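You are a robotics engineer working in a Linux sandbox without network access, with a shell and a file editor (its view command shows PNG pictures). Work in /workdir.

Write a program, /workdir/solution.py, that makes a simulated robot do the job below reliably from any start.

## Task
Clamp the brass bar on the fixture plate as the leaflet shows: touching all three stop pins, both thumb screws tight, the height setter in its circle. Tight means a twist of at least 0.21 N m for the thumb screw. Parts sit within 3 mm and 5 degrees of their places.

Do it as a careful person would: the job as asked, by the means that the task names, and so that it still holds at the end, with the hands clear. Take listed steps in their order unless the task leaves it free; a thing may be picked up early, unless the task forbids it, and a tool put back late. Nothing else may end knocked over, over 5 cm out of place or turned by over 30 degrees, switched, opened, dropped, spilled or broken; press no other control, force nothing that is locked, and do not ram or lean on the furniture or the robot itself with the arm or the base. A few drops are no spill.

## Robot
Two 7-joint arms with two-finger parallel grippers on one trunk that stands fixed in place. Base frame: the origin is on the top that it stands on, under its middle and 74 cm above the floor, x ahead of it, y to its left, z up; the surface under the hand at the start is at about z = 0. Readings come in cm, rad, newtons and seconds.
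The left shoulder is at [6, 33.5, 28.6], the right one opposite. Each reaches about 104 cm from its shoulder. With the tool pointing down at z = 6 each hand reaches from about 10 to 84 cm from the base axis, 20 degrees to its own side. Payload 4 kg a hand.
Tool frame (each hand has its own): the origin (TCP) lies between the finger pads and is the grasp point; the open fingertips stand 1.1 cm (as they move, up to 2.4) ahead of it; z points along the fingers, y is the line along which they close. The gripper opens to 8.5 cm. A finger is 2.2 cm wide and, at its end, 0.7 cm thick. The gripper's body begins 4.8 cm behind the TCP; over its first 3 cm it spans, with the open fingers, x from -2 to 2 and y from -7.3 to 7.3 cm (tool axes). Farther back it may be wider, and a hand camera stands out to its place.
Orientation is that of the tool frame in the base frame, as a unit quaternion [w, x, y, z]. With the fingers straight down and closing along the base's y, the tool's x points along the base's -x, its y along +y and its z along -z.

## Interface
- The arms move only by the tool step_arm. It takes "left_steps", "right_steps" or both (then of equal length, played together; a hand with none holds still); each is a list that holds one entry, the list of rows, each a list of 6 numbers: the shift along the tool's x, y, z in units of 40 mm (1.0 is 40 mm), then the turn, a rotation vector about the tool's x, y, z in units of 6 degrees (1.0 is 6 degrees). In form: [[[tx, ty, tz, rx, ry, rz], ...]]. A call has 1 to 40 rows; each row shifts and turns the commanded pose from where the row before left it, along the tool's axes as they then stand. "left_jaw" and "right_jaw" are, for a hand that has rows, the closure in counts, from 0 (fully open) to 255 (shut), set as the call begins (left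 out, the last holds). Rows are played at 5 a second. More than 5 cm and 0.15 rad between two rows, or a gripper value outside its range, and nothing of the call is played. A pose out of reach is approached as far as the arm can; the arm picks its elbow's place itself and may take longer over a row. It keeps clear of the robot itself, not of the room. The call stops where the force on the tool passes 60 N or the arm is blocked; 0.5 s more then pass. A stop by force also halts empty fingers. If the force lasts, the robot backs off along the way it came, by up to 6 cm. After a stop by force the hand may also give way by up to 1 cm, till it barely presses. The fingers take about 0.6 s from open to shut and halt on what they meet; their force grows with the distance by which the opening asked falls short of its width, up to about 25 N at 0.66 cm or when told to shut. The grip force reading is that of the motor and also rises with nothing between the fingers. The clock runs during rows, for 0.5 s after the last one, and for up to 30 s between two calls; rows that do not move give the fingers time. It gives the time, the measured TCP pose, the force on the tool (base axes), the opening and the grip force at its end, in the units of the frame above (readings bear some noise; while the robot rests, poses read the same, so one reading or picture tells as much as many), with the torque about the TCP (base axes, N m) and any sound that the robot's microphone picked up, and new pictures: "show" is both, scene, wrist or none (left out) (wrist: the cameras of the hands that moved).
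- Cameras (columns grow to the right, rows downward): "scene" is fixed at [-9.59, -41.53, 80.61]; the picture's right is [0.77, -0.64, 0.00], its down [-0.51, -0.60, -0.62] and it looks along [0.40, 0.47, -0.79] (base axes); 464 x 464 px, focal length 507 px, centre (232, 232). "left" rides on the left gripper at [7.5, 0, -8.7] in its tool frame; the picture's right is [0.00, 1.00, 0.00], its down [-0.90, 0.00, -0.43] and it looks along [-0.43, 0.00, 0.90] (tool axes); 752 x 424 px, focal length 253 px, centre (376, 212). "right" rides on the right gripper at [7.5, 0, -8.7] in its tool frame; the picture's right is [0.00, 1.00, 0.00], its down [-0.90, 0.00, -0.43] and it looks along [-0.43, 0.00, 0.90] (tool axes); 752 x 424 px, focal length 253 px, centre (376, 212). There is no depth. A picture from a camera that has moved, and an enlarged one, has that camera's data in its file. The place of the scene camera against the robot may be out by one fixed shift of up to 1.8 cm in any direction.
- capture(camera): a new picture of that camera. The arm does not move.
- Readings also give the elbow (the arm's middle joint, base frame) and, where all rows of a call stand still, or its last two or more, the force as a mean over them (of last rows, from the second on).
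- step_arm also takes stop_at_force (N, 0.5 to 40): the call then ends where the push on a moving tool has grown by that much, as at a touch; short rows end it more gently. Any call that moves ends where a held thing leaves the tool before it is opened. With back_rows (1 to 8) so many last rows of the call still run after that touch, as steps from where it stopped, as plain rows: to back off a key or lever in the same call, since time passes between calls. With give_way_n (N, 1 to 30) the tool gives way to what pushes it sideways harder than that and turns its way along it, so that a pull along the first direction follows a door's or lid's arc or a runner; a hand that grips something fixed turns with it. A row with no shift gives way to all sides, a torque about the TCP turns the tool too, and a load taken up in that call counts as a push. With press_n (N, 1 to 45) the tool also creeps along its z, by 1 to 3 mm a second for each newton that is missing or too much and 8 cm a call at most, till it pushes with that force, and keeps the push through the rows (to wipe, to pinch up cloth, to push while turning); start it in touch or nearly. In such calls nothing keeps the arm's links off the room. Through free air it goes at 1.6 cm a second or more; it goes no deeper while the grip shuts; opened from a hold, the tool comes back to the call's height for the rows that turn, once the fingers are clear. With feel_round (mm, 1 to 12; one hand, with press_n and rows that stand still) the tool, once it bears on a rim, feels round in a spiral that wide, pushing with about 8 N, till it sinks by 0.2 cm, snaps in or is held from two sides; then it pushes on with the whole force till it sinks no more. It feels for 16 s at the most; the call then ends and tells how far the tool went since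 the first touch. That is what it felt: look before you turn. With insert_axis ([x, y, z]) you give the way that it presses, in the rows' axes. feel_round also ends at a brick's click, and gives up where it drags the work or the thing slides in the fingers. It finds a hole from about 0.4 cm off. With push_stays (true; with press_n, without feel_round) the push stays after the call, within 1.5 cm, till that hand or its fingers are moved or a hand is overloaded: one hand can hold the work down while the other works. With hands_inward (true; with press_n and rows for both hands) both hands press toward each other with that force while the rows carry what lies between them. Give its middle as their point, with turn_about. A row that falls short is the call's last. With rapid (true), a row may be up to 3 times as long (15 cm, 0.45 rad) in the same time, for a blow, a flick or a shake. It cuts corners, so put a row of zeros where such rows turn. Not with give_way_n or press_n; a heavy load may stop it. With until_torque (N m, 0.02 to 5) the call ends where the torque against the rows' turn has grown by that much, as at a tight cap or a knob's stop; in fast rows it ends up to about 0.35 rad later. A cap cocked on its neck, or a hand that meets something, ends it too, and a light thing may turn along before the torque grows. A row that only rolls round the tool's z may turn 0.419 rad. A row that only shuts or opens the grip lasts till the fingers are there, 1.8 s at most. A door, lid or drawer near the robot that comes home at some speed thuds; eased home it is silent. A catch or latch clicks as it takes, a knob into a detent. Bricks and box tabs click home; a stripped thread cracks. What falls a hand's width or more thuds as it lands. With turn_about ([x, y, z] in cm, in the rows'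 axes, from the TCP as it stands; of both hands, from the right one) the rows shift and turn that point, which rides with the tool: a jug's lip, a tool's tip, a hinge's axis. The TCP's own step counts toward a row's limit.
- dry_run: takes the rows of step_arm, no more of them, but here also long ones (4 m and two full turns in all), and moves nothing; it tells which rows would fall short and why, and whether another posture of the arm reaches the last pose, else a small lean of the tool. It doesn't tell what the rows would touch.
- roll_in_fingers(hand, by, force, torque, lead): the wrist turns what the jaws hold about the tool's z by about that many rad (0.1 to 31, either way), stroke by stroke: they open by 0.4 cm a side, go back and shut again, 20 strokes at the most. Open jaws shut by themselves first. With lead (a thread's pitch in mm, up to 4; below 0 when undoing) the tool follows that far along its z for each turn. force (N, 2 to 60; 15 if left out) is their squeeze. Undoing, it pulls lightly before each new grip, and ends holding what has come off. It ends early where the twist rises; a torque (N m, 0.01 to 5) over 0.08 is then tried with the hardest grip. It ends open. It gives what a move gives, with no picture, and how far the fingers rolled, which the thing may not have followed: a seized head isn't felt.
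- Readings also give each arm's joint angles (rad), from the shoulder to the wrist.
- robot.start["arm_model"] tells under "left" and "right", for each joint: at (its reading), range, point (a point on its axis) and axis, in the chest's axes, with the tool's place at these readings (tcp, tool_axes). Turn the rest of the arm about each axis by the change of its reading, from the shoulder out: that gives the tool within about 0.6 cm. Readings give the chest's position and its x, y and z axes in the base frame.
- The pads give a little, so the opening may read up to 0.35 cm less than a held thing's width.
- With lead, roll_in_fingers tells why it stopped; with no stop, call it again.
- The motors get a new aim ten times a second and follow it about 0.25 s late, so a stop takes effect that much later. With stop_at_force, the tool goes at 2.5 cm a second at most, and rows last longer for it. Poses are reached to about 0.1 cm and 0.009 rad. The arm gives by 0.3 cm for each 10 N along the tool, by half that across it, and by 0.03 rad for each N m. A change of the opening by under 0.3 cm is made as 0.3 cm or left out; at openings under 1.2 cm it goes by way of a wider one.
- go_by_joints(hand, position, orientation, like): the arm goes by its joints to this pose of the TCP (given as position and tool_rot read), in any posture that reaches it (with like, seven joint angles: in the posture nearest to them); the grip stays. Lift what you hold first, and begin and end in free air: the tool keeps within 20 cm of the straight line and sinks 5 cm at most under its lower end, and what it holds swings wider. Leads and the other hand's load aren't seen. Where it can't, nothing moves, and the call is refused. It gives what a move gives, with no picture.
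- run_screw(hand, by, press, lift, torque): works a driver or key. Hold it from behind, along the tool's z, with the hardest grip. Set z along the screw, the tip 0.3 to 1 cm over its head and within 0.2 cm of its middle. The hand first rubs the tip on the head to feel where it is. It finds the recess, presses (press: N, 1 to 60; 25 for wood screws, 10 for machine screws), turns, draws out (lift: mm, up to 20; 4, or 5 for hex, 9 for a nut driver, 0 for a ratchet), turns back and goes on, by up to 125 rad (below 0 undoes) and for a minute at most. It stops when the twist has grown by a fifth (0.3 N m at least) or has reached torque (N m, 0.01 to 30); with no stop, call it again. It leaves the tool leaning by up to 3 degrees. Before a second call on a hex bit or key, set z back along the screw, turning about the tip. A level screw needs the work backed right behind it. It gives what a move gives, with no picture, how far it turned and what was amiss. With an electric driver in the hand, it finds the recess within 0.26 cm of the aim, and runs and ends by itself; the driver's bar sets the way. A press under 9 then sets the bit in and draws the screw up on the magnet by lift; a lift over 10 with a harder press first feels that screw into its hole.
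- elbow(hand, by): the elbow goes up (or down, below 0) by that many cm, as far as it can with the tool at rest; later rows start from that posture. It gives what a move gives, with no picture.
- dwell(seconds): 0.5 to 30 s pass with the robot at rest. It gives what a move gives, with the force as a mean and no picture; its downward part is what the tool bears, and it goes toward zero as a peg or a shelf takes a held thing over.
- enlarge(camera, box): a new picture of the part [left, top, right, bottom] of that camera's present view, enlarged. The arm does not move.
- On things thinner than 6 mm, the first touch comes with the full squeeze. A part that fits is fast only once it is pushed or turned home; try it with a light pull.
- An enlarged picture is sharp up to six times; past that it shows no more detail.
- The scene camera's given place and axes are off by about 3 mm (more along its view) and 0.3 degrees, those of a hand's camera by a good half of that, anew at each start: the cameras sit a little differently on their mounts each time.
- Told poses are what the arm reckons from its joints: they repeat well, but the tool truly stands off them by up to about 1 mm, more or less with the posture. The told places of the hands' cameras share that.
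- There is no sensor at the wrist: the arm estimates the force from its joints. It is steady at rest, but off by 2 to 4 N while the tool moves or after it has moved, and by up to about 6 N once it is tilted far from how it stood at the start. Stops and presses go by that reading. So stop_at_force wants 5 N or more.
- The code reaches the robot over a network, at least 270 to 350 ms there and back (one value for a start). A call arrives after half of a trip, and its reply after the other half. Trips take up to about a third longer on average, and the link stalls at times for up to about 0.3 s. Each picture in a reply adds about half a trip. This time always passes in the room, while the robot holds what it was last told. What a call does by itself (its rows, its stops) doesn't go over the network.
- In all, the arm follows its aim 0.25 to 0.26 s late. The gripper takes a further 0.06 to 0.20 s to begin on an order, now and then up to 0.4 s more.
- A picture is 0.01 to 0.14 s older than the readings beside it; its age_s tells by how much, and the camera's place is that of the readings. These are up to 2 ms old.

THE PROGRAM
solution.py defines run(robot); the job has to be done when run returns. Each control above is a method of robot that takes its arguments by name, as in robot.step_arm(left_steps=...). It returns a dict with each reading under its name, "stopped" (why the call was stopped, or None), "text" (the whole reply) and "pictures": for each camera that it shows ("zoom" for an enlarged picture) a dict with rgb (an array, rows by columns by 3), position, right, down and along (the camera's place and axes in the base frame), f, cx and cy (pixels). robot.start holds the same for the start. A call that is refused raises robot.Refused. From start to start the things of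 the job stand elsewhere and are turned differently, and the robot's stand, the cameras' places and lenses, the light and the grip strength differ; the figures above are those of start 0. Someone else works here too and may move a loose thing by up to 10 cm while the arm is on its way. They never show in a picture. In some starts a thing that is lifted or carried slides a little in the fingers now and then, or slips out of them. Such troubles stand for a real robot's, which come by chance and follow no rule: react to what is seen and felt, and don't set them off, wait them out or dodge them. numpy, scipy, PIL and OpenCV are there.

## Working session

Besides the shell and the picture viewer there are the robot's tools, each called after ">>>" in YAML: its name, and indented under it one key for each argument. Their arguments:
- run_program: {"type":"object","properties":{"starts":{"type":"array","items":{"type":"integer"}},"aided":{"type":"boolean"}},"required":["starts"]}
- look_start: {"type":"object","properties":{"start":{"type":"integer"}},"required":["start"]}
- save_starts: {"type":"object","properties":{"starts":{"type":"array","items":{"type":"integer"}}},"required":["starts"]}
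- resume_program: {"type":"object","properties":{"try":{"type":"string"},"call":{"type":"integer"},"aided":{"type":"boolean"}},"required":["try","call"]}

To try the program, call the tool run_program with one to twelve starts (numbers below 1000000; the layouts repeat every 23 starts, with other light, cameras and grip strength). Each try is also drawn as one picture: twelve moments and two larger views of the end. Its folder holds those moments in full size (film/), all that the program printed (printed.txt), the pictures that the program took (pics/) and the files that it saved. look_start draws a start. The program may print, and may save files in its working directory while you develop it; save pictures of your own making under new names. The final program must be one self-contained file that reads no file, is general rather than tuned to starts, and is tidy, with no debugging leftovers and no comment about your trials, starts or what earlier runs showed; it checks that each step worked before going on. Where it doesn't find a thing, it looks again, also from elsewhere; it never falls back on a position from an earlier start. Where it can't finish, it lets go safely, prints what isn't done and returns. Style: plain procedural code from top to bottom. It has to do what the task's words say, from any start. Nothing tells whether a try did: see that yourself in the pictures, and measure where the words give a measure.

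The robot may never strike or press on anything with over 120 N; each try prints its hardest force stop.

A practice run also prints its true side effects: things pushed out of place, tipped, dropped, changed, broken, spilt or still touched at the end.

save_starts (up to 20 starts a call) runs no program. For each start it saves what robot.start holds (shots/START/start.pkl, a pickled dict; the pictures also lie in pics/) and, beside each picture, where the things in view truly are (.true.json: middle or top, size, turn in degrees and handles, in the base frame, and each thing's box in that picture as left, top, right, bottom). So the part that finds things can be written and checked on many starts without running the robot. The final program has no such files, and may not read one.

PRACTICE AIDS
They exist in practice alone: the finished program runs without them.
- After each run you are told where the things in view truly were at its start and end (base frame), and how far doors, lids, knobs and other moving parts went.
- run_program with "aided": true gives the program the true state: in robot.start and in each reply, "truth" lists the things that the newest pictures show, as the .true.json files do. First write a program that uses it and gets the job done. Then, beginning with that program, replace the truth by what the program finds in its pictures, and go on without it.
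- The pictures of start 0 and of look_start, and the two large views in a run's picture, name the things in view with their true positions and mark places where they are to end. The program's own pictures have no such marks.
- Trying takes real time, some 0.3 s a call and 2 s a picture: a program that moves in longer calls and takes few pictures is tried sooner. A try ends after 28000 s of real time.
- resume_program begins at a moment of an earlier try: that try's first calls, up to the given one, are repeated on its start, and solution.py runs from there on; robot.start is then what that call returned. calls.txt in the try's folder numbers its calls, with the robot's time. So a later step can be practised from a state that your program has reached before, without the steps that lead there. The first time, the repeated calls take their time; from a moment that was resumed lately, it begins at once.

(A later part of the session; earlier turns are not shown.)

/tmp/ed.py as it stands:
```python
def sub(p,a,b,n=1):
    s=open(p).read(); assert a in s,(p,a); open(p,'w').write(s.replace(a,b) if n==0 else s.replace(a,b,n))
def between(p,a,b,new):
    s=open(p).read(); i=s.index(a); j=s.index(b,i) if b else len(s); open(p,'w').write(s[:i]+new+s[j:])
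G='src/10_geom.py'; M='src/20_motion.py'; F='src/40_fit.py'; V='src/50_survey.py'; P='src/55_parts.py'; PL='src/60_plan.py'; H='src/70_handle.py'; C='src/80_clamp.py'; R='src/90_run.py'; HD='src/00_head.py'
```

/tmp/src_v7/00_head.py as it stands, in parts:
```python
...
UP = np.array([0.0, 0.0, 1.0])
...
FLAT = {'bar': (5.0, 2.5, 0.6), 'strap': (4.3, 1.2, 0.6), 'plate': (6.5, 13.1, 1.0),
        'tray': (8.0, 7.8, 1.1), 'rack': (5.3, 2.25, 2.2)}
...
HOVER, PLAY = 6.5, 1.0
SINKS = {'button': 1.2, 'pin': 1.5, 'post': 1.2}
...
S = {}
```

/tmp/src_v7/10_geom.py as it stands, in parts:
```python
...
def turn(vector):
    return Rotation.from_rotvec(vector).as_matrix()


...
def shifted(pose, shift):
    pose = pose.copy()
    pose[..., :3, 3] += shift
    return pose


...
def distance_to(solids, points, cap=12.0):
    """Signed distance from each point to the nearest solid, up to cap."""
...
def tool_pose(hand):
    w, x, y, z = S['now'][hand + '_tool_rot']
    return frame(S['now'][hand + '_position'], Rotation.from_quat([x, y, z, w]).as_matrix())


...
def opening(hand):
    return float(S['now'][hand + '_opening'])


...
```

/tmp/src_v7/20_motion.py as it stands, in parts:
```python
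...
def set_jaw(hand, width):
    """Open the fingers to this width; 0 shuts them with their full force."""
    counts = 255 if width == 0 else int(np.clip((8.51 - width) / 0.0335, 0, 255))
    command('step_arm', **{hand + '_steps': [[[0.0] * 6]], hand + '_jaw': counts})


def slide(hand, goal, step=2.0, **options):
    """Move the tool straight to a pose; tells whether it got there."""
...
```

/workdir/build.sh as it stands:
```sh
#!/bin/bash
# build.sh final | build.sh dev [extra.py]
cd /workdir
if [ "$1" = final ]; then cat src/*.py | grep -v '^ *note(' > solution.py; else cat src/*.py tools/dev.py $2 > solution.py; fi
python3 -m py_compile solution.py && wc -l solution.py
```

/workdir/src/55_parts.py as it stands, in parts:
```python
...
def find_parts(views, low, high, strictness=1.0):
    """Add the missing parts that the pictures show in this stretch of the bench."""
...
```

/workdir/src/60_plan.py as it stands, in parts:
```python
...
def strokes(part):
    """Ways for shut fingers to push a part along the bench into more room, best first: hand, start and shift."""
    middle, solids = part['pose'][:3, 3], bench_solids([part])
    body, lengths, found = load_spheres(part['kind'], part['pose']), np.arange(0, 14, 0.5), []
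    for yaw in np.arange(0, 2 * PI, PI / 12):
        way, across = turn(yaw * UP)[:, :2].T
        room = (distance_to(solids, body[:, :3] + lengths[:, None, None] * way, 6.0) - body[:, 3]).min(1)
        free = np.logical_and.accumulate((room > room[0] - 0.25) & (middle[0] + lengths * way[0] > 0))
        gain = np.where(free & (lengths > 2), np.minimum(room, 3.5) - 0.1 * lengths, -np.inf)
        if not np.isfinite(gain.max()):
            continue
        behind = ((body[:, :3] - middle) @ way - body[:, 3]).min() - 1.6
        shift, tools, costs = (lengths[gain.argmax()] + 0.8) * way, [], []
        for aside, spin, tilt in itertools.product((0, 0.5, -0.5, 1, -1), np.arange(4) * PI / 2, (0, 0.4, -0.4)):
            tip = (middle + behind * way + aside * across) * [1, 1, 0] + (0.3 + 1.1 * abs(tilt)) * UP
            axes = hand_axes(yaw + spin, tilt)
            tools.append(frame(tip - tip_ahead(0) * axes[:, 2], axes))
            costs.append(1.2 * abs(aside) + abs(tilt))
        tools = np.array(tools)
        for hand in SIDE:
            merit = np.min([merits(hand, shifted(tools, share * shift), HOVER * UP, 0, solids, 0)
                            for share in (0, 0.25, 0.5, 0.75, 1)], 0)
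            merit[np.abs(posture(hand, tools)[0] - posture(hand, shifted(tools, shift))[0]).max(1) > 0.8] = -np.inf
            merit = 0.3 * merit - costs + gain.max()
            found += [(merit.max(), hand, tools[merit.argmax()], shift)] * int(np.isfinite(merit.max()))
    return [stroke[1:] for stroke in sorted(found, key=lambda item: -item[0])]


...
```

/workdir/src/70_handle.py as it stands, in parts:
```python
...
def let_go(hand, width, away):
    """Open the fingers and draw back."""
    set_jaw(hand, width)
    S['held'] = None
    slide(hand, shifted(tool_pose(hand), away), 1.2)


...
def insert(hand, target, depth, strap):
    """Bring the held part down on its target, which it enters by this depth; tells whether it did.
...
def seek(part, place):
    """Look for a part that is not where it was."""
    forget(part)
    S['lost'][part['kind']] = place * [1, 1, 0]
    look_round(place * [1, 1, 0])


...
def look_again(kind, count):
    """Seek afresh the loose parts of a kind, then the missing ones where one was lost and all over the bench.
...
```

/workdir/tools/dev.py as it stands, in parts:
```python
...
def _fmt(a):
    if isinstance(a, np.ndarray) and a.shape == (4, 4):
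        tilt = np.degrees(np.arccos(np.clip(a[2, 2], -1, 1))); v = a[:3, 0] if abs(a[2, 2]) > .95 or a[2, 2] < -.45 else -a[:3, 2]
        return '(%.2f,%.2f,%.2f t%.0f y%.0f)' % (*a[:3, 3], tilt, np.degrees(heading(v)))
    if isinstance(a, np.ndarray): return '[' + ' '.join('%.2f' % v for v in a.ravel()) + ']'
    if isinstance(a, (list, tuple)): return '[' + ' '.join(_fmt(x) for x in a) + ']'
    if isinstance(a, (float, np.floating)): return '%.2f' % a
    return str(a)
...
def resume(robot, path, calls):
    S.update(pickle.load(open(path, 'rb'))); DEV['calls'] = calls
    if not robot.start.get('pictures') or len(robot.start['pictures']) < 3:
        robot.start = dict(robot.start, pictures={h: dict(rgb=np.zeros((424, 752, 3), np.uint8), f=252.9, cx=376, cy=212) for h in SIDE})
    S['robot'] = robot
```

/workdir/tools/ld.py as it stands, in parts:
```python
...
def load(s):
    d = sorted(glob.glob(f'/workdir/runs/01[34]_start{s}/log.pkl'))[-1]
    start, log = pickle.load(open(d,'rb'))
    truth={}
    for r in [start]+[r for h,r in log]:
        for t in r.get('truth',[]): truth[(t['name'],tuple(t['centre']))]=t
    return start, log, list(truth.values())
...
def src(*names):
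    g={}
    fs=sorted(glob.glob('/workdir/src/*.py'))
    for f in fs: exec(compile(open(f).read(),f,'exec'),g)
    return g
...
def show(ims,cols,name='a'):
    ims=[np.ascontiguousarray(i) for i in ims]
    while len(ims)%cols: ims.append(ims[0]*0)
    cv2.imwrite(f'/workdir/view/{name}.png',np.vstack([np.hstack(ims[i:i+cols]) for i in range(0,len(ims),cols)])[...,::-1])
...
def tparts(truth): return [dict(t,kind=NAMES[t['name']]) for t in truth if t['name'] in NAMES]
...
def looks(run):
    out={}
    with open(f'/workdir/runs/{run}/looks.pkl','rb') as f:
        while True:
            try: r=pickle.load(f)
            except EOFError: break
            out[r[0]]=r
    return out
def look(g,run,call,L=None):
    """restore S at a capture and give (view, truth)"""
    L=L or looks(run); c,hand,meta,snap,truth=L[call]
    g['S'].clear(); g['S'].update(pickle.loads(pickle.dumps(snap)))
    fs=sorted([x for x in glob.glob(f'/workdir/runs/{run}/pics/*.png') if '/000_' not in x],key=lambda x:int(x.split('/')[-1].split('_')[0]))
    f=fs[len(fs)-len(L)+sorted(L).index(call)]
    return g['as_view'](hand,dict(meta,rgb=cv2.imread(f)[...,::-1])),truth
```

View /workdir/view/a.png

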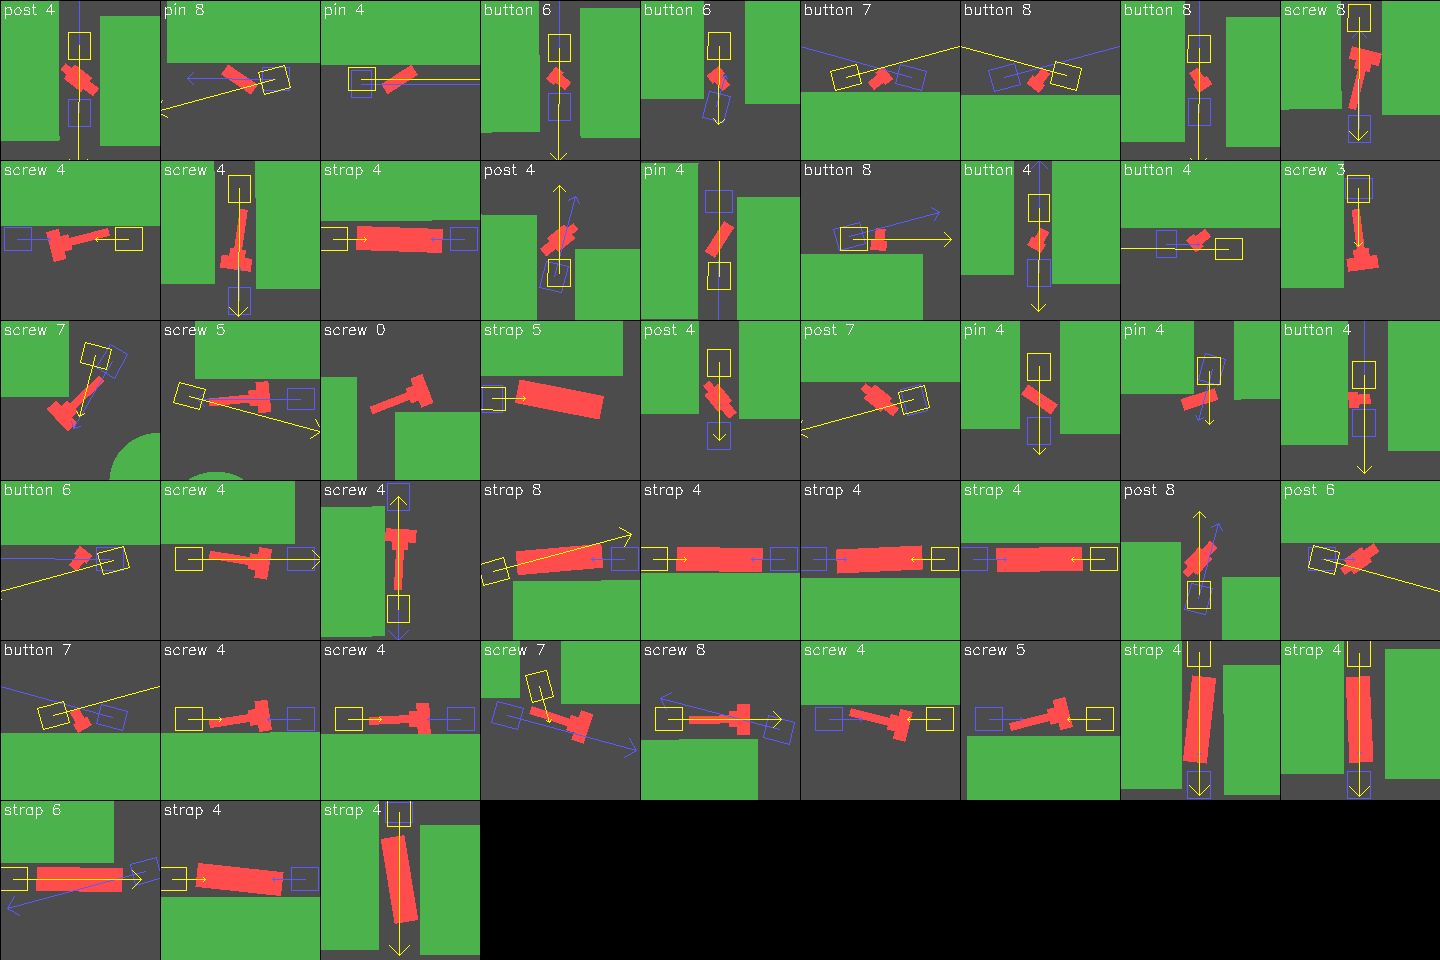

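```bash
cd /workdir; cat /tmp/res.py; cat tools/dev.py; grep -n -E "step |seated post" runs/033_start114/log.txt | head -14 | cut -c1-120; ls runs/033_start114/*.pkl
```

```text
def dev_main(robot):
    import glob
    for f in glob.glob('/workdir/runs/*/S_*.pkl'):
        s = pickle.load(open(f, 'rb'))
        if abs(s['now']['time_s'] - robot.start['time_s']) < 5 and np.abs(np.array(s['now']['left_position']) - robot.start['left_position']).max() < .1 and np.abs(np.array(s['now']['right_position']) - robot.start['right_position']).max() < .1:
            print(f); resume(robot, f, int(f.split('_')[-1][:-4])); break
    S['now'] = robot.r.start
    undone = []
    for kinds in KINDS:
        if not fit_all(kinds): print('failed', kinds); break
        if 'bar' in kinds: push_home(fitted('bar', S['plate']))
        if 'screw' in kinds and CLAMP: print(clamp(fitted('bar', S['plate'])))


# ================= dev only
import pickle, time, traceback, os
DEV = {'calls': 0, 'truth': {}, 'log': None, 'looks': []}
NAMES = {'rest button': 'button', 'stop pin': 'pin', 'heel post': 'post', 'brass bar': 'bar', 'clamp strap': 'strap', 'thumb screw': 'screw', 'height setter': 'setter'}
def _fmt(a):
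    if isinstance(a, np.ndarray) and a.shape == (4, 4):
        tilt = np.degrees(np.arccos(np.clip(a[2, 2], -1, 1))); v = a[:3, 0] if abs(a[2, 2]) > .95 or a[2, 2] < -.45 else -a[:3, 2]
        return '(%.2f,%.2f,%.2f t%.0f y%.0f)' % (*a[:3, 3], tilt, np.degrees(heading(v)))
    if isinstance(a, np.ndarray): return '[' + ' '.join('%.2f' % v for v in a.ravel()) + ']'
    if isinstance(a, (list, tuple)): return '[' + ' '.join(_fmt(x) for x in a) + ']'
    if isinstance(a, (float, np.floating)): return '%.2f' % a
    return str(a)
def note(*a):
    extra = ''
    if a[0] in ('inspect', 'seated', 'aim') and DEV.get('last'):
        c = [t for t in DEV['last'] if NAMES.get(t['name']) == a[1]]
        if c:
            t = min(c, key=lambda t: np.linalg.norm(np.array(t['centre']) - (a[-1][:3, 3] if a[0] == 'aim' else tool_pose(DEV['hand'])[:3, 3] * [1, 1, .5])))
            extra = ' TRUE %s t%d y%d' % (t['centre'], t['tilt'], t['yaw'])
    DEV['log'].write('%4d %6.1f %s%s\n' % (DEV['calls'], S['now']['time_s'], ' '.join(_fmt(x) for x in a), extra)); DEV['log'].flush()
    if a[0] == 'step':
        pickle.dump(_snap(), open('S_%d.pkl' % DEV['calls'], 'wb'))
def _snap():
    return pickle.loads(pickle.dumps({k: ({a: b for a, b in v.items() if a not in ('pictures', 'truth')} if k == 'now' else v) for k, v in S.items() if k != 'robot'}))
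class _Robot:
    def __init__(self, robot): self.r = robot; self.start = robot.start; self.Refused = robot.Refused
    def __getattr__(self, name):
        def call(**k):
            DEV['calls'] += 1
            try: r = getattr(self.r, name)(**k)
            except self.Refused as e:
                note('REFUSED', name, str(e)[:150]); raise
            if name in ('enlarge', 'capture'):
                DEV['last'] = r.get('truth'); DEV['hand'] = k['camera']
                pic = list(r['pictures'].values())[0]
                pickle.dump((DEV['calls'], k['camera'], {a: b for a, b in pic.items() if a != 'rgb'}, _snap(), r.get('truth')), DEV['lookfile']); DEV['lookfile'].flush()
            elif r['stopped']: note('  stopped', name, r['stopped'][:110])
            return r
        return call
_run = run
def run(robot):
    import threading
    dog = threading.Timer(3600, lambda: os._exit(3)); dog.daemon = True; dog.start()
    DEV['log'] = open('log.txt', 'w'); DEV['lookfile'] = open('looks.pkl', 'wb')
    try: (dev_main if 'dev_main' in globals() else _run)(_Robot(robot))
    except Exception:
        DEV['log'].write(traceback.format_exc()); print('CRASH', traceback.format_exc()[-300:])
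    DEV['log'].write('cpu %.0f\n' % time.process_time()); DEV['log'].close()
def resume(robot, path, calls):
    S.update(pickle.load(open(path, 'rb'))); DEV['calls'] = calls
    if not robot.start.get('pictures') or len(robot.start['pictures']) < 3:
        robot.start = dict(robot.start, pictures={h: dict(rgb=np.zeros((424, 752, 3), np.uint8), f=252.9, cx=376, cy=212) for h in SIDE})
    S['robot'] = robot
9:  45  162.9 step button
21:  62  191.6 step button
32:  79  231.6 step button
48: 108  285.3 step pin
59: 125  316.4 step pin
71: 142  343.5 step pin
82: 159  375.9 step post
109: 197  443.0 seated post [0.01 -0.01 -0.12] 0.00 0.50 TRUE [31.0, 5.0, 2.9] t0 y-34
110: 197  443.0 step post
125: 227  504.6 seated post [0.01 0.01 -0.02] 0.00 0.51 TRUE [31.0, -17.0, 2.9] t0 y57
139: 236  508.4 seated post [0.00 0.00 -0.00] 0.00 0.00 TRUE [31.0, -17.0, 2.9] t0 y57
141: 238  515.0 seated post [0.02 -0.01 -0.13] 0.00 0.49 TRUE [31.0, 5.0, 2.9] t0 y-34
143: 239  515.0 seated post [-0.02 0.01 -0.10] 0.00 0.47 TRUE [31.0, 5.0, 2.9] t0 y-34
144: 239  515.0 step bar
runs/033_start114/S_108.pkl
runs/033_start114/S_125.pkl
runs/033_start114/S_142.pkl
runs/033_start114/S_159.pkl
runs/033_start114/S_197.pkl
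runs/033_start114/S_239.pkl
runs/033_start114/S_280.pkl
runs/033_start114/S_297.pkl
runs/033_start114/S_318.pkl
runs/033_start114/S_357.pkl
runs/033_start114/S_438.pkl
runs/033_start114/S_45.pkl
runs/033_start114/S_62.pkl
runs/033_start114/S_79.pkl
runs/033_start114/looks.pkl
```

```bash
cd /workdir; python3 - <<'E'
exec(open('/tmp/ed.py').read())
sub(PL,'''        room = (distance_to(solids, body[:, :3] + lengths[:, None, None] * way, 6.0) - body[:, 3]).min(1)
        free = np.logical_and.accumulate((room > room[0] - 0.25) & (middle[0] + lengths * way[0] > 0))
        gain = np.where(free & (lengths > 2), np.minimum(room, 3.5) - 0.1 * lengths, -np.inf)
''','''        room = distance_to(solids, body[:, :3] + lengths[:, None, None] * way, 6.0) - body[:, 3]
        free = np.logical_and.accumulate((room.min(1) > room[0].min() - 0.25) & (middle[0] + lengths * way[0] > 0))
        gain = np.where(free & (lengths > 3), np.minimum(room, 3.5).mean(1) - 0.05 * lengths, -np.inf)
''')
sub(PL,"""        way, across = turn(yaw * UP)[:, :2].T
""","""        way, across = (turn(yaw * UP)[:, :2] * [1, 1.6 if part['kind'] in FLAT else 1]).T
""")
sub(PL,"""            found += [(merit.max(), hand, tools[merit.argmax()], shift)] * int(np.isfinite(merit.max()))
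    return [stroke[1:] for stroke in sorted(found, key=lambda item: -item[0])]""","""            found.append((merit.max(), hand, tools[merit.argmax()], shift))
    return [stroke[1:] for stroke in sorted(found, key=lambda item: -item[0]) if np.isfinite(stroke[0])]""")
E
timeout 250 python3 /tmp/u36.py 1 & timeout 250 python3 /tmp/u36.py 2; wait; python3 -c "
import sys; sys.path.insert(0,'tools')
from ld import *
show(sum([pickle.load(open(f'/tmp/ims{i}.pkl','rb')) for i in (1,2)],[]),9)"
cat > /tmp/res2.py <<'E'
def dev_main(robot):
    resume(robot, '/workdir/runs/033_start114/S_197.pkl', 192); S['now'] = robot.r.start
    hand = 'right'; was = opening(hand); at = tool_pose(hand)
    set_jaw(hand, 0); print('open', was, 'closed on', opening(hand))
    slide(hand, shifted(at, -5 * at[:3, 2]), 1.0); print('lifted', opening(hand))
    slide(hand, at, 0.5, stop_at_force=10); let_go(hand, was, -HOVER * at[:3, 2])
    post = [p for p in S['parts'] if p['kind'] == 'post' and p['home'] is None][0]
    seek(post, at[:3, 3])
    look_again('post', 2)
    print([_fmt(p['pose']) for p in S['parts'] if p['kind'] == 'post'])
E
./build.sh dev /tmp/res2.py
```

```text
0.50138766115362 0.863898515701294
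0.5949079898687509 0.851454496383667
2212 solution.py
```

View /workdir/view/a.png

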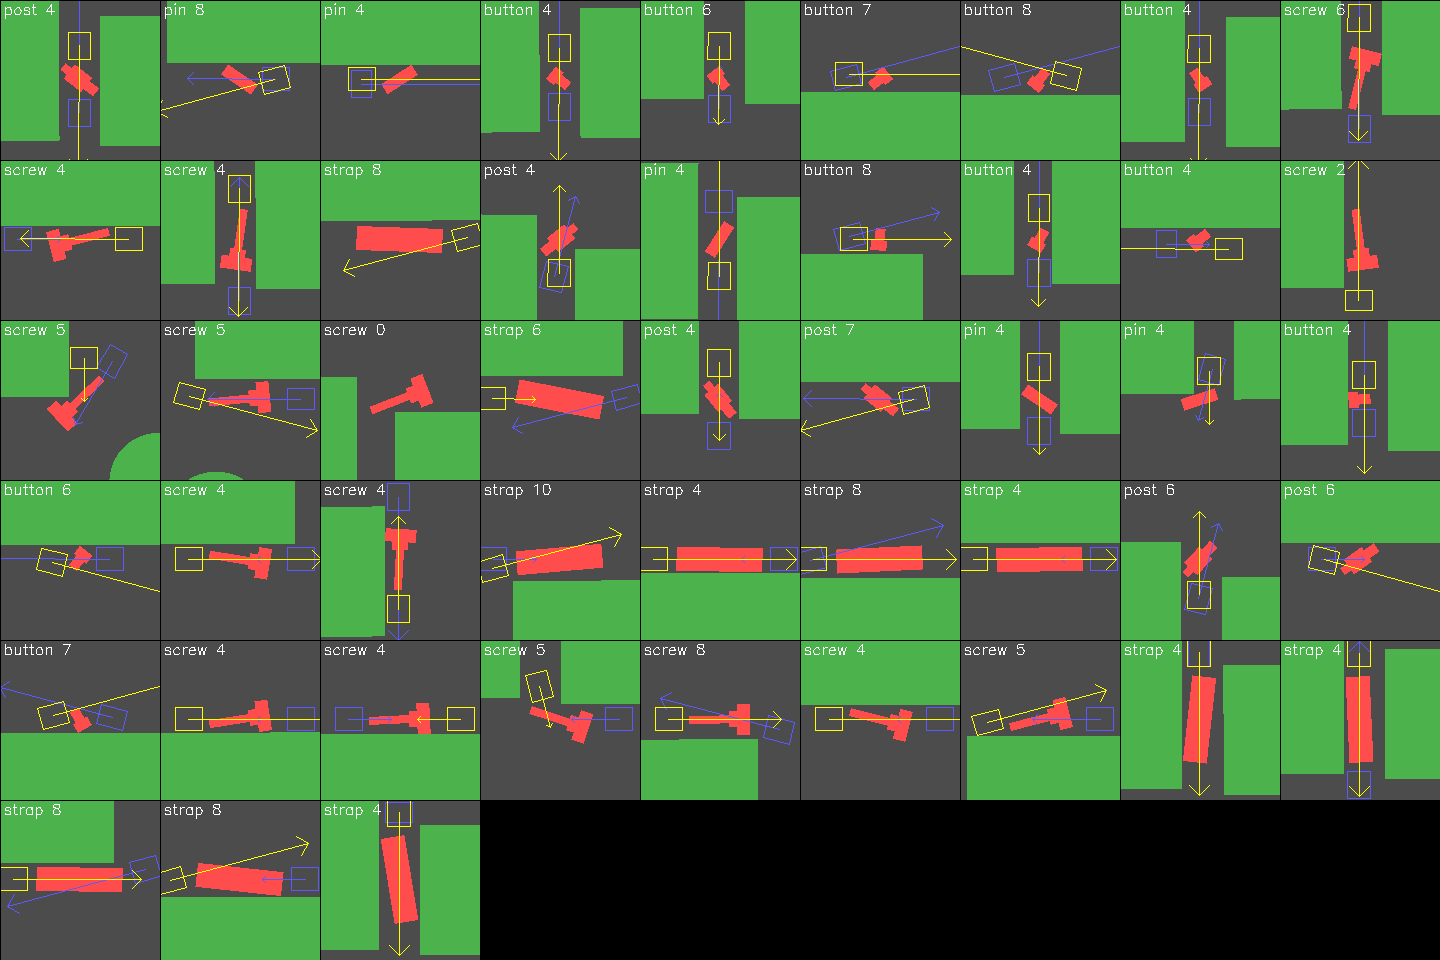

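```bash
cd /workdir; cat > /tmp/u37.py <<'E'
import sys,time,glob; sys.path.insert(0,'tools')
from ld import *
g=src(); g['note']=lambda *a:None; globals().update(g)
for d in sorted(glob.glob('runs/028_start*')+glob.glob('runs/031_start*')+glob.glob('runs/033_start*')+glob.glob('runs/030_start*')):
    run=d[5:]; L=looks(run); c0=int([l for l in open(d+'/log.txt') if 'tries bar' in l][0].split()[0]); ks=[k for k in sorted(L) if k<=c0]
    tr={}; views=[]
    for k in ks:
        v,t=look(g,run,k,L); views.append(v)
        for x in tparts(t or []): tr[(x['kind'],tuple(np.round(x['centre'])))]=x
    look(g,run,[k for k in sorted(L) if k>c0][0],L); S['lost']={}
    S['parts']=[p for p in S['parts'] if p['kind'] not in SINKS]; t0=time.time()
    find_parts(views,*S['bench']); out=[]
    for x in tr.values():
        if x['kind'] in SINKS and not any(p['kind']==x['kind'] and np.linalg.norm(p['pose'][:2,3]-x['centre'][:2])<0.8 for p in S['parts']): out.append((x['kind'],x['centre'],x['tilt']))
    print(run,len(S['parts']),out,round(time.time()-t0),flush=True)
E
nohup nice python3 /tmp/u37.py > /tmp/o3 2>&1 &
```

```text
(no output)
```

>>> resume_program:
  try: "032_start114"
  call: 192
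  aided: true

```text
start 114: the program ran to its end; ended at 496 s after 18 calls; force stops 0; side effects: none; picture: runs/034_start114/film.png
truly, at the start (base frame, cm): rest button middle [16.8, 2.4, 1.1], turned -163.0 degrees; stop pin middle [42.5, 17.3, 1.8], turned 135.0 degrees; rest button middle [41.9, 12.2, 1.1], turned 77.0 degrees; stop pin middle [15.0, 8.1, 1.8], turned -57.0 degrees; rest button middle [23.0, 1.6, 1.1], turned 56.0 degrees; stop pin middle [38.4, -13.7, 1.8], turned -166.0 degrees; brass bar middle [11.7, -6.1, 0.6], turned -124.0 degrees; heel post middle [31.2, 10.0, 2.1], turned 133.0 degrees; clamp strap middle [43.6, -20.5, 0.6], turned 104.0 degrees; heel post middle [43.0, -6.8, 2.1], turned -35.0 degrees; clamp strap middle [28.1, -45.9, 0.6], turned 180.0 degrees; height setter middle [29.9, -24.0, 1.0], turned 84.0 degrees; thumb screw middle [21.4, -31.5, 1.6], turned -89.0 degrees; thumb screw middle [45.9, -30.8, 1.6], turned -61.0 degrees; clamping leaflet middle [60.6, -10.1, 13.3], turned -94.0 degrees
truly, at the end (base frame, cm): rest button middle [32.3, -2.8, 1.9], turned 151.0 degrees; stop pin middle [29.5, -0.4, 2.3], turned 45.0 degrees; rest button middle [31.0, -9.5, 1.9], turned 47.0 degrees; stop pin middle [34.1, -3.0, 2.3], turned -26.0 degrees; rest button middle [29.7, -2.8, 1.9], turned 41.0 degrees; stop pin middle [34.1, -9.0, 2.3], turned -151.0 degrees; brass bar middle [11.7, -6.1, 0.6], turned -124.0 degrees; heel post middle [19.8, 10.1, 0.9], turned 6.0 degrees; clamp strap middle [41.3, -12.6, 0.6], turned 101.0 degrees; heel post middle [31.0, 5.0, 2.9], turned -5.0 degrees; clamp strap middle [28.1, -45.9, 0.6], turned 180.0 degrees; height setter middle [29.9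, -24.0, 1.0], turned 84.0 degrees; thumb screw middle [21.4, -31.5, 1.6], turned -89.0 degrees; thumb screw middle [45.9, -30.8, 1.6], turned -61.0 degrees; cover middle [29.0, 56.5, 0.8], turned -90.0 degrees; speed knob middle [39.5, 53.5, 0.9], turned -90.0 degrees
open 5.65 closed on 4.12
lifted 4.12
['(30.97,5.00,2.87 t0 y180)', '(19.70,10.10,0.90 t90 y-85)']
```

```bash
cd /workdir; cat /tmp/o3; grep -v -E " shift | aim | lower | grip True" runs/033_start113/log.txt | cut -c1-210 | sed -n '61,150p' | grep -v -E "seated|twist"
```

```text
028_start70 14 [] 20
028_start71 14 [] 19
028_start72 14 [] 18
028_start73 14 [] 18
028_start74 14 [] 18
028_start75 14 [] 15
028_start76 14 [] 18
028_start77 14 [] 16
028_start78 14 [] 18
028_start79 14 [] 16
028_start80 14 [] 16
028_start81 14 [] 17
030_start90 14 [] 17
030_start91 14 [] 15
030_start92 14 [] 18
030_start93 14 [] 18
030_start94 14 [] 18
030_start95 14 [] 16
030_start96 14 [] 17
030_start97 14 [] 17
030_start98 14 [] 17
030_start99 14 [] 18
031_start100 14 [] 17
031_start101 14 [] 19
031_start102 13 [('post', [32.6, 50.6, 2.1], 0)] 15
031_start90 14 [] 17
031_start91 14 [] 17
031_start92 14 [] 19
031_start93 14 [] 17
031_start95 14 [] 16
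031_start96 14 [] 18
031_start99 14 [] 18
033_start113 14 [] 19
033_start114 14 [] 20
033_start115 14 [] 20
 300  841.4 inspect button (15.00,3.60,0.80 t90 y90) 1 [[(15.09,4.08,0.80 t90 y90) 0.54] [(15.09,3.94,0.75 t76 y91) 0.63]] TRUE [15.1, 3.9, 0.7] t75 y128
 303  844.5 inspect button (15.09,3.94,0.75 t76 y91) 1 [[(15.08,3.96,0.75 t76 y91) 0.73] [(15.08,3.96,0.75 t76 y91) 0.64]] TRUE [15.1, 3.9, 0.7] t75 y128
 303  844.5 move button left (15.10,2.34,2.83 t140 y-89) (16.63,3.00,3.17 t144 y-180) False False
 315  876.7 inspect button (15.00,3.00,1.10 t0 y0) 1 [[(15.01,2.97,1.10 t0 y0) 0.67] [(15.01,2.97,1.10 t0 y0) 0.60]] TRUE [15.0, 3.0, 1.1] t0 y10
 315  876.7 move button left (15.01,2.97,3.75 t180 y150) (30.99,5.49,4.55 t180 y165) True False
 326  894.4   stopped step_arm stopped in row 8 (left hand): the force on the tool changed by as much as was asked; the commanded pose now li
 329  900.3 step pin
 334  916.7 inspect pin (17.05,23.86,1.80 t0 y0) 1 [[(16.98,23.79,1.80 t0 y0) 0.44] [(16.98,23.79,1.80 t0 y-0) 0.38]] TRUE [16.9, 23.8, 1.8] t0 y-123
 334  916.7 move pin right (16.98,23.79,5.05 t180 y0) (34.11,11.99,5.55 t180 y-0) True False
 338  924.0   stopped step_arm stopped in row 6 (right hand): the held thing left the tool; the commanded pose is now the measured one
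 338  925.8 forget pin (16.98,23.79,1.80 t0 y0)
 338  925.8 look round [16.86 23.86 0.00]
 342  934.0 tries pin [[(17.40,25.20,0.60 t90 y-108) 0.65] [(17.22,24.62,0.60 t90 y-108) 0.30] [(12.24,38.14,1.80 t0 y-0) 0.26] [(17.00,23.95,0.60 t90 y-108) 0.16]]
 346  943.7 inspect pin (17.40,25.20,0.60 t90 y-108) 1 [[(17.43,25.25,0.60 t90 y-108) 0.50] [(17.43,25.26,0.60 t90 y-108) 0.44]] TRUE [17.4, 25.2, 0.6] t90 y162
 346  943.7 move pin right (17.43,25.25,2.70 t180 y72) (15.00,3.00,2.70 t180 y45) False False
 351  953.3   stopped go_by_joints stopped (right hand): the held thing left the tool; the commanded pose is now the measured one
 351  955.8 forget pin (17.43,25.25,0.60 t90 y-108)
 351  955.8 look round [16.27 11.98 0.00]
 355  964.0 tries pin [[(17.12,13.10,0.60 t90 y-124) 0.66] [(17.81,14.14,0.60 t90 y-123) 0.16] [(16.36,11.97,0.60 t90 y-124) 0.17] [(16.37,11.99,0.60 t90 y-124) 0.17]]
 358  971.6 inspect pin (21.74,36.57,1.80 t0 y0) 1 [[(21.71,36.46,1.80 t0 y0) 0.42] [(21.71,36.46,1.80 t0 y-0) 0.37]] TRUE [21.6, 36.5, 1.8] t0 y-25
 358  971.6 move pin right (22.02,36.28,5.25 t165 y-30) (15.31,1.18,5.25 t165 y30) False False
 370  998.0 inspect pin (15.00,1.00,1.80 t0 y-150) 1 [[(14.99,1.06,1.80 t0 y-150) 0.42] [(14.99,1.06,1.80 t0 y0) 0.41]] TRUE [15.0, 1.0, 1.8] t0 y35
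 370  998.0 move pin right (14.99,1.06,5.05 t180 y30) (34.11,11.99,5.55 t180 y-0) True False
 384 1021.9 step pin
 388 1032.0 inspect pin (11.74,38.89,1.80 t0 y0) 1 [[(11.73,38.93,1.80 t0 y0) 0.50] [(11.73,38.93,1.80 t0 y0) 0.44]] TRUE [11.7, 38.8, 1.8] t0 y176
 388 1032.0 move pin left (12.46,39.66,5.18 t140 y45) (15.89,1.52,5.18 t140 y30) False False
 400 1062.0 inspect pin (15.00,1.00,1.80 t0 y-150) 1 [[(15.05,0.93,1.80 t0 y-150) 0.43] [(15.05,0.93,1.80 t0 y-0) 0.37]] TRUE [15.0, 1.0, 1.8] t0 y159
 400 1062.0 move pin left (15.05,0.93,5.05 t180 y30) (34.12,5.99,5.55 t180 y15) True False
 414 1087.0 step pin
 419 1100.5 inspect pin (17.12,13.10,0.60 t90 y-124) 1 [[(17.16,13.16,0.60 t90 y-124) 0.44] [(17.17,13.18,0.60 t90 y-124) 0.47]] TRUE [17.1, 13.1, 0.6] t90 y-34
 419 1100.5 move pin right (17.59,13.81,2.92 t150 y56) (16.16,0.99,2.55 t120 y120) False False
 436 1142.8 inspect pin (15.00,3.00,1.80 t0 y-60) 1 [[(14.96,3.08,1.80 t0 y-60) 0.54] [(14.96,3.08,1.80 t0 y-0) 0.47]] TRUE [15.0, 3.0, 1.8] t0 y-23
 436 1142.8 move pin right (14.96,3.08,5.05 t180 y120) (29.48,14.62,5.55 t180 y90) True False
 440 1150.1   stopped step_arm stopped in row 4 (right hand): the held thing left the tool; the commanded pose is now the measured one
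 440 1151.7 forget pin (14.96,3.08,1.80 t0 y-60)
 440 1151.7 look round [14.93 3.07 0.00]
 444 1160.0 tries pin [[(32.66,6.28,3.80 t0 y-0) 0.11] [(13.30,2.06,0.60 t90 y-148) 0.64] [(13.85,2.39,0.60 t90 y-148) 0.29] [(14.81,2.99,0.60 t90 y-148) 0.11]]
 447 1165.3 inspect pin (13.30,2.06,0.60 t90 y-148) 1 [[(13.33,2.07,0.60 t90 y-149) 0.50] [(13.32,2.06,0.60 t90 y-149) 0.43]] TRUE [13.3, 2.1, 0.6] t90 y-59
 447 1165.3 move pin right (13.97,2.45,2.92 t150 y31) (16.16,0.99,2.55 t120 y120) False False
 464 1206.8 inspect pin (15.00,3.00,1.80 t0 y-60) 1 [[(14.91,3.06,1.80 t0 y-60) 0.54] [(14.91,3.06,1.80 t0 y0) 0.46]] TRUE [15.0, 3.0, 1.8] t180 y-3
 464 1206.8 move pin right (14.91,3.06,5.05 t180 y120) (29.48,14.62,5.55 t180 y90) True False
 478 1230.6 step post
 482 1240.8 inspect post (50.83,37.37,2.10 t0 y0) 1 [[(50.83,37.32,2.10 t0 y0) 0.42] [(50.83,37.32,2.10 t0 y-0) 0.37]]
 482 1240.8 move post left (50.83,37.32,4.54 t180 y15) (30.98,19.99,5.35 t180 y-15) True False
 496 1264.7 step post
 501 1277.0 inspect post (11.91,22.61,2.10 t0 y0) 1 [[(11.90,22.55,2.10 t0 y0) 0.43] [(11.90,22.55,2.10 t0 y-0) 0.38]]
 501 1277.0 move post right (12.25,22.55,4.74 t165 y0) (15.34,3.09,4.74 t165 y15) False False
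 513 1301.5 inspect post (15.00,3.00,2.10 t0 y-165) 1 [[(14.99,3.15,2.10 t0 y-165) 0.45] [(14.99,3.15,2.10 t0 y-0) 0.39]]
 513 1301.5 move post right (14.99,3.15,4.54 t180 y15) (31.00,-2.01,5.35 t180 y-15) True False
 537 1328.7 step bar
 540 1338.6 inspect bar (50.54,-27.63,0.60 t0 y1) 1 [[(50.54,-27.66,0.60 t0 y1) 0.61] [(50.54,-27.66,0.60 t0 y1) 0.54]]
 540 1338.6 move bar right (50.54,-27.66,2.37 t180 y1) (30.99,8.99,5.37 t180 y90) True False
 551 1362.0 end push [30.78 9.02 5.42] [-1.20 -9.90 0.90] 5.00
 553 1367.1 push [0.94 0.41 -0.22] [-6.70 -1.00 0.20] 6.20
 554 1368.9 drag [0.98 0.77 -0.29] [-6.50 -3.90 1.40] 6.24
 566 1382.3 gaps [-0.084, -0.059, -0.056]
 566 1382.3 step strap
 569 1388.7 inspect strap (46.64,5.53,0.60 t0 y-45) 1 [[(46.62,5.48,0.60 t0 y-45) 0.50] [(46.62,5.48,0.60 t0 y-45) 0.45]] TRUE [46.7, 5.4, 0.6] t0 y-45
 569 1388.7 move strap right (47.04,5.06,2.67 t180 y135) (30.99,0.49,6.87 t180 y90) True False
 573 1395.7   stopped step_arm stopped in row 5 (right hand): the held thing left the tool; the commanded pose is now the measured one
 573 1397.3 forget strap (46.62,5.48,0.60 t0 y-45)
 573 1397.3 look round [46.59 5.47 0.00]
 577 1405.4 tries strap [[(45.11,18.82,3.29 t18 y139) 0.15] [(46.73,5.54,0.60 t0 y-45) 0.48] [(47.42,16.69,2.74 t21 y166) 0.16] [(34.61,-8.52,0.60 t0 y-112) 0.23] [(33.43,-11.55,0.60 t0 y-108) 0.13] [(39.30,17.
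 580 1417.3 inspect strap (46.73,5.54,0.60 t0 y-45) 1 [[(46.78,5.48,0.60 t0 y-45) 0.50] [(46.78,5.48,0.60 t0 y-45) 0.44]] TRUE [46.8, 5.5, 0.6] t0 y-45
 580 1417.3 move strap right (47.21,5.06,2.67 t180 y-45) (30.99,0.49,6.87 t180 y-90) True False
 594 1442.6 step strap
 597 1447.9 inspect strap (45.01,19.03,0.60 t0 y-41) 1 [[(45.08,18.96,0.60 t0 y-41) 0.50] [(45.08,18.96,0.60 t0 y-41) 0.44]] TRUE [45.1, 19.0, 0.6] t0 y-41
 597 1447.9 move strap right (45.53,18.57,2.67 t180 y-41) (30.98,17.49,6.87 t180 y90) True False
 615 1480.7 step screw
 621 1497.6 inspect screw (31.89,-9.82,1.55 t90 y174) 2 [[(31.95,-9.28,1.55 t90 y175) 0.19] [(31.95,-9.27,1.55 t90 y175) 0.20]] TRUE [32.0, -9.3, 1.6] t90 y175
 621 1497.6 move screw right (35.32,-9.57,2.87 t140 y175) (31.34,0.12,8.38 t130 y-75) True False
```

```bash
cd /workdir; grep -E "tries post|look again" runs/031_start102/log.txt | cut -c1-250 | head -5; cp -r src /tmp/src_v8; ./build.sh final; awk 'length>120{print FILENAME": "FNR": "length}' solution.py; grep -n -E "note\(|DEV|pickle|traceback" solution.py; cp solution.py /tmp/final_v2.py; pkill -f u37.py
```

```text
  32   95.2 tries post [[(20.43,18.64,2.10 t0 y0) 0.16] [(32.55,50.73,2.10 t0 y0) 0.12]]
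 241  554.6 look again post 1
 274  649.8 tries post [[(32.50,50.76,2.10 t0 y-0) 0.12]]
 274  649.8 look again post 2
 306  751.4 tries post [[(32.56,50.73,2.10 t0 y0) 0.12]]
2122 solution.py
```

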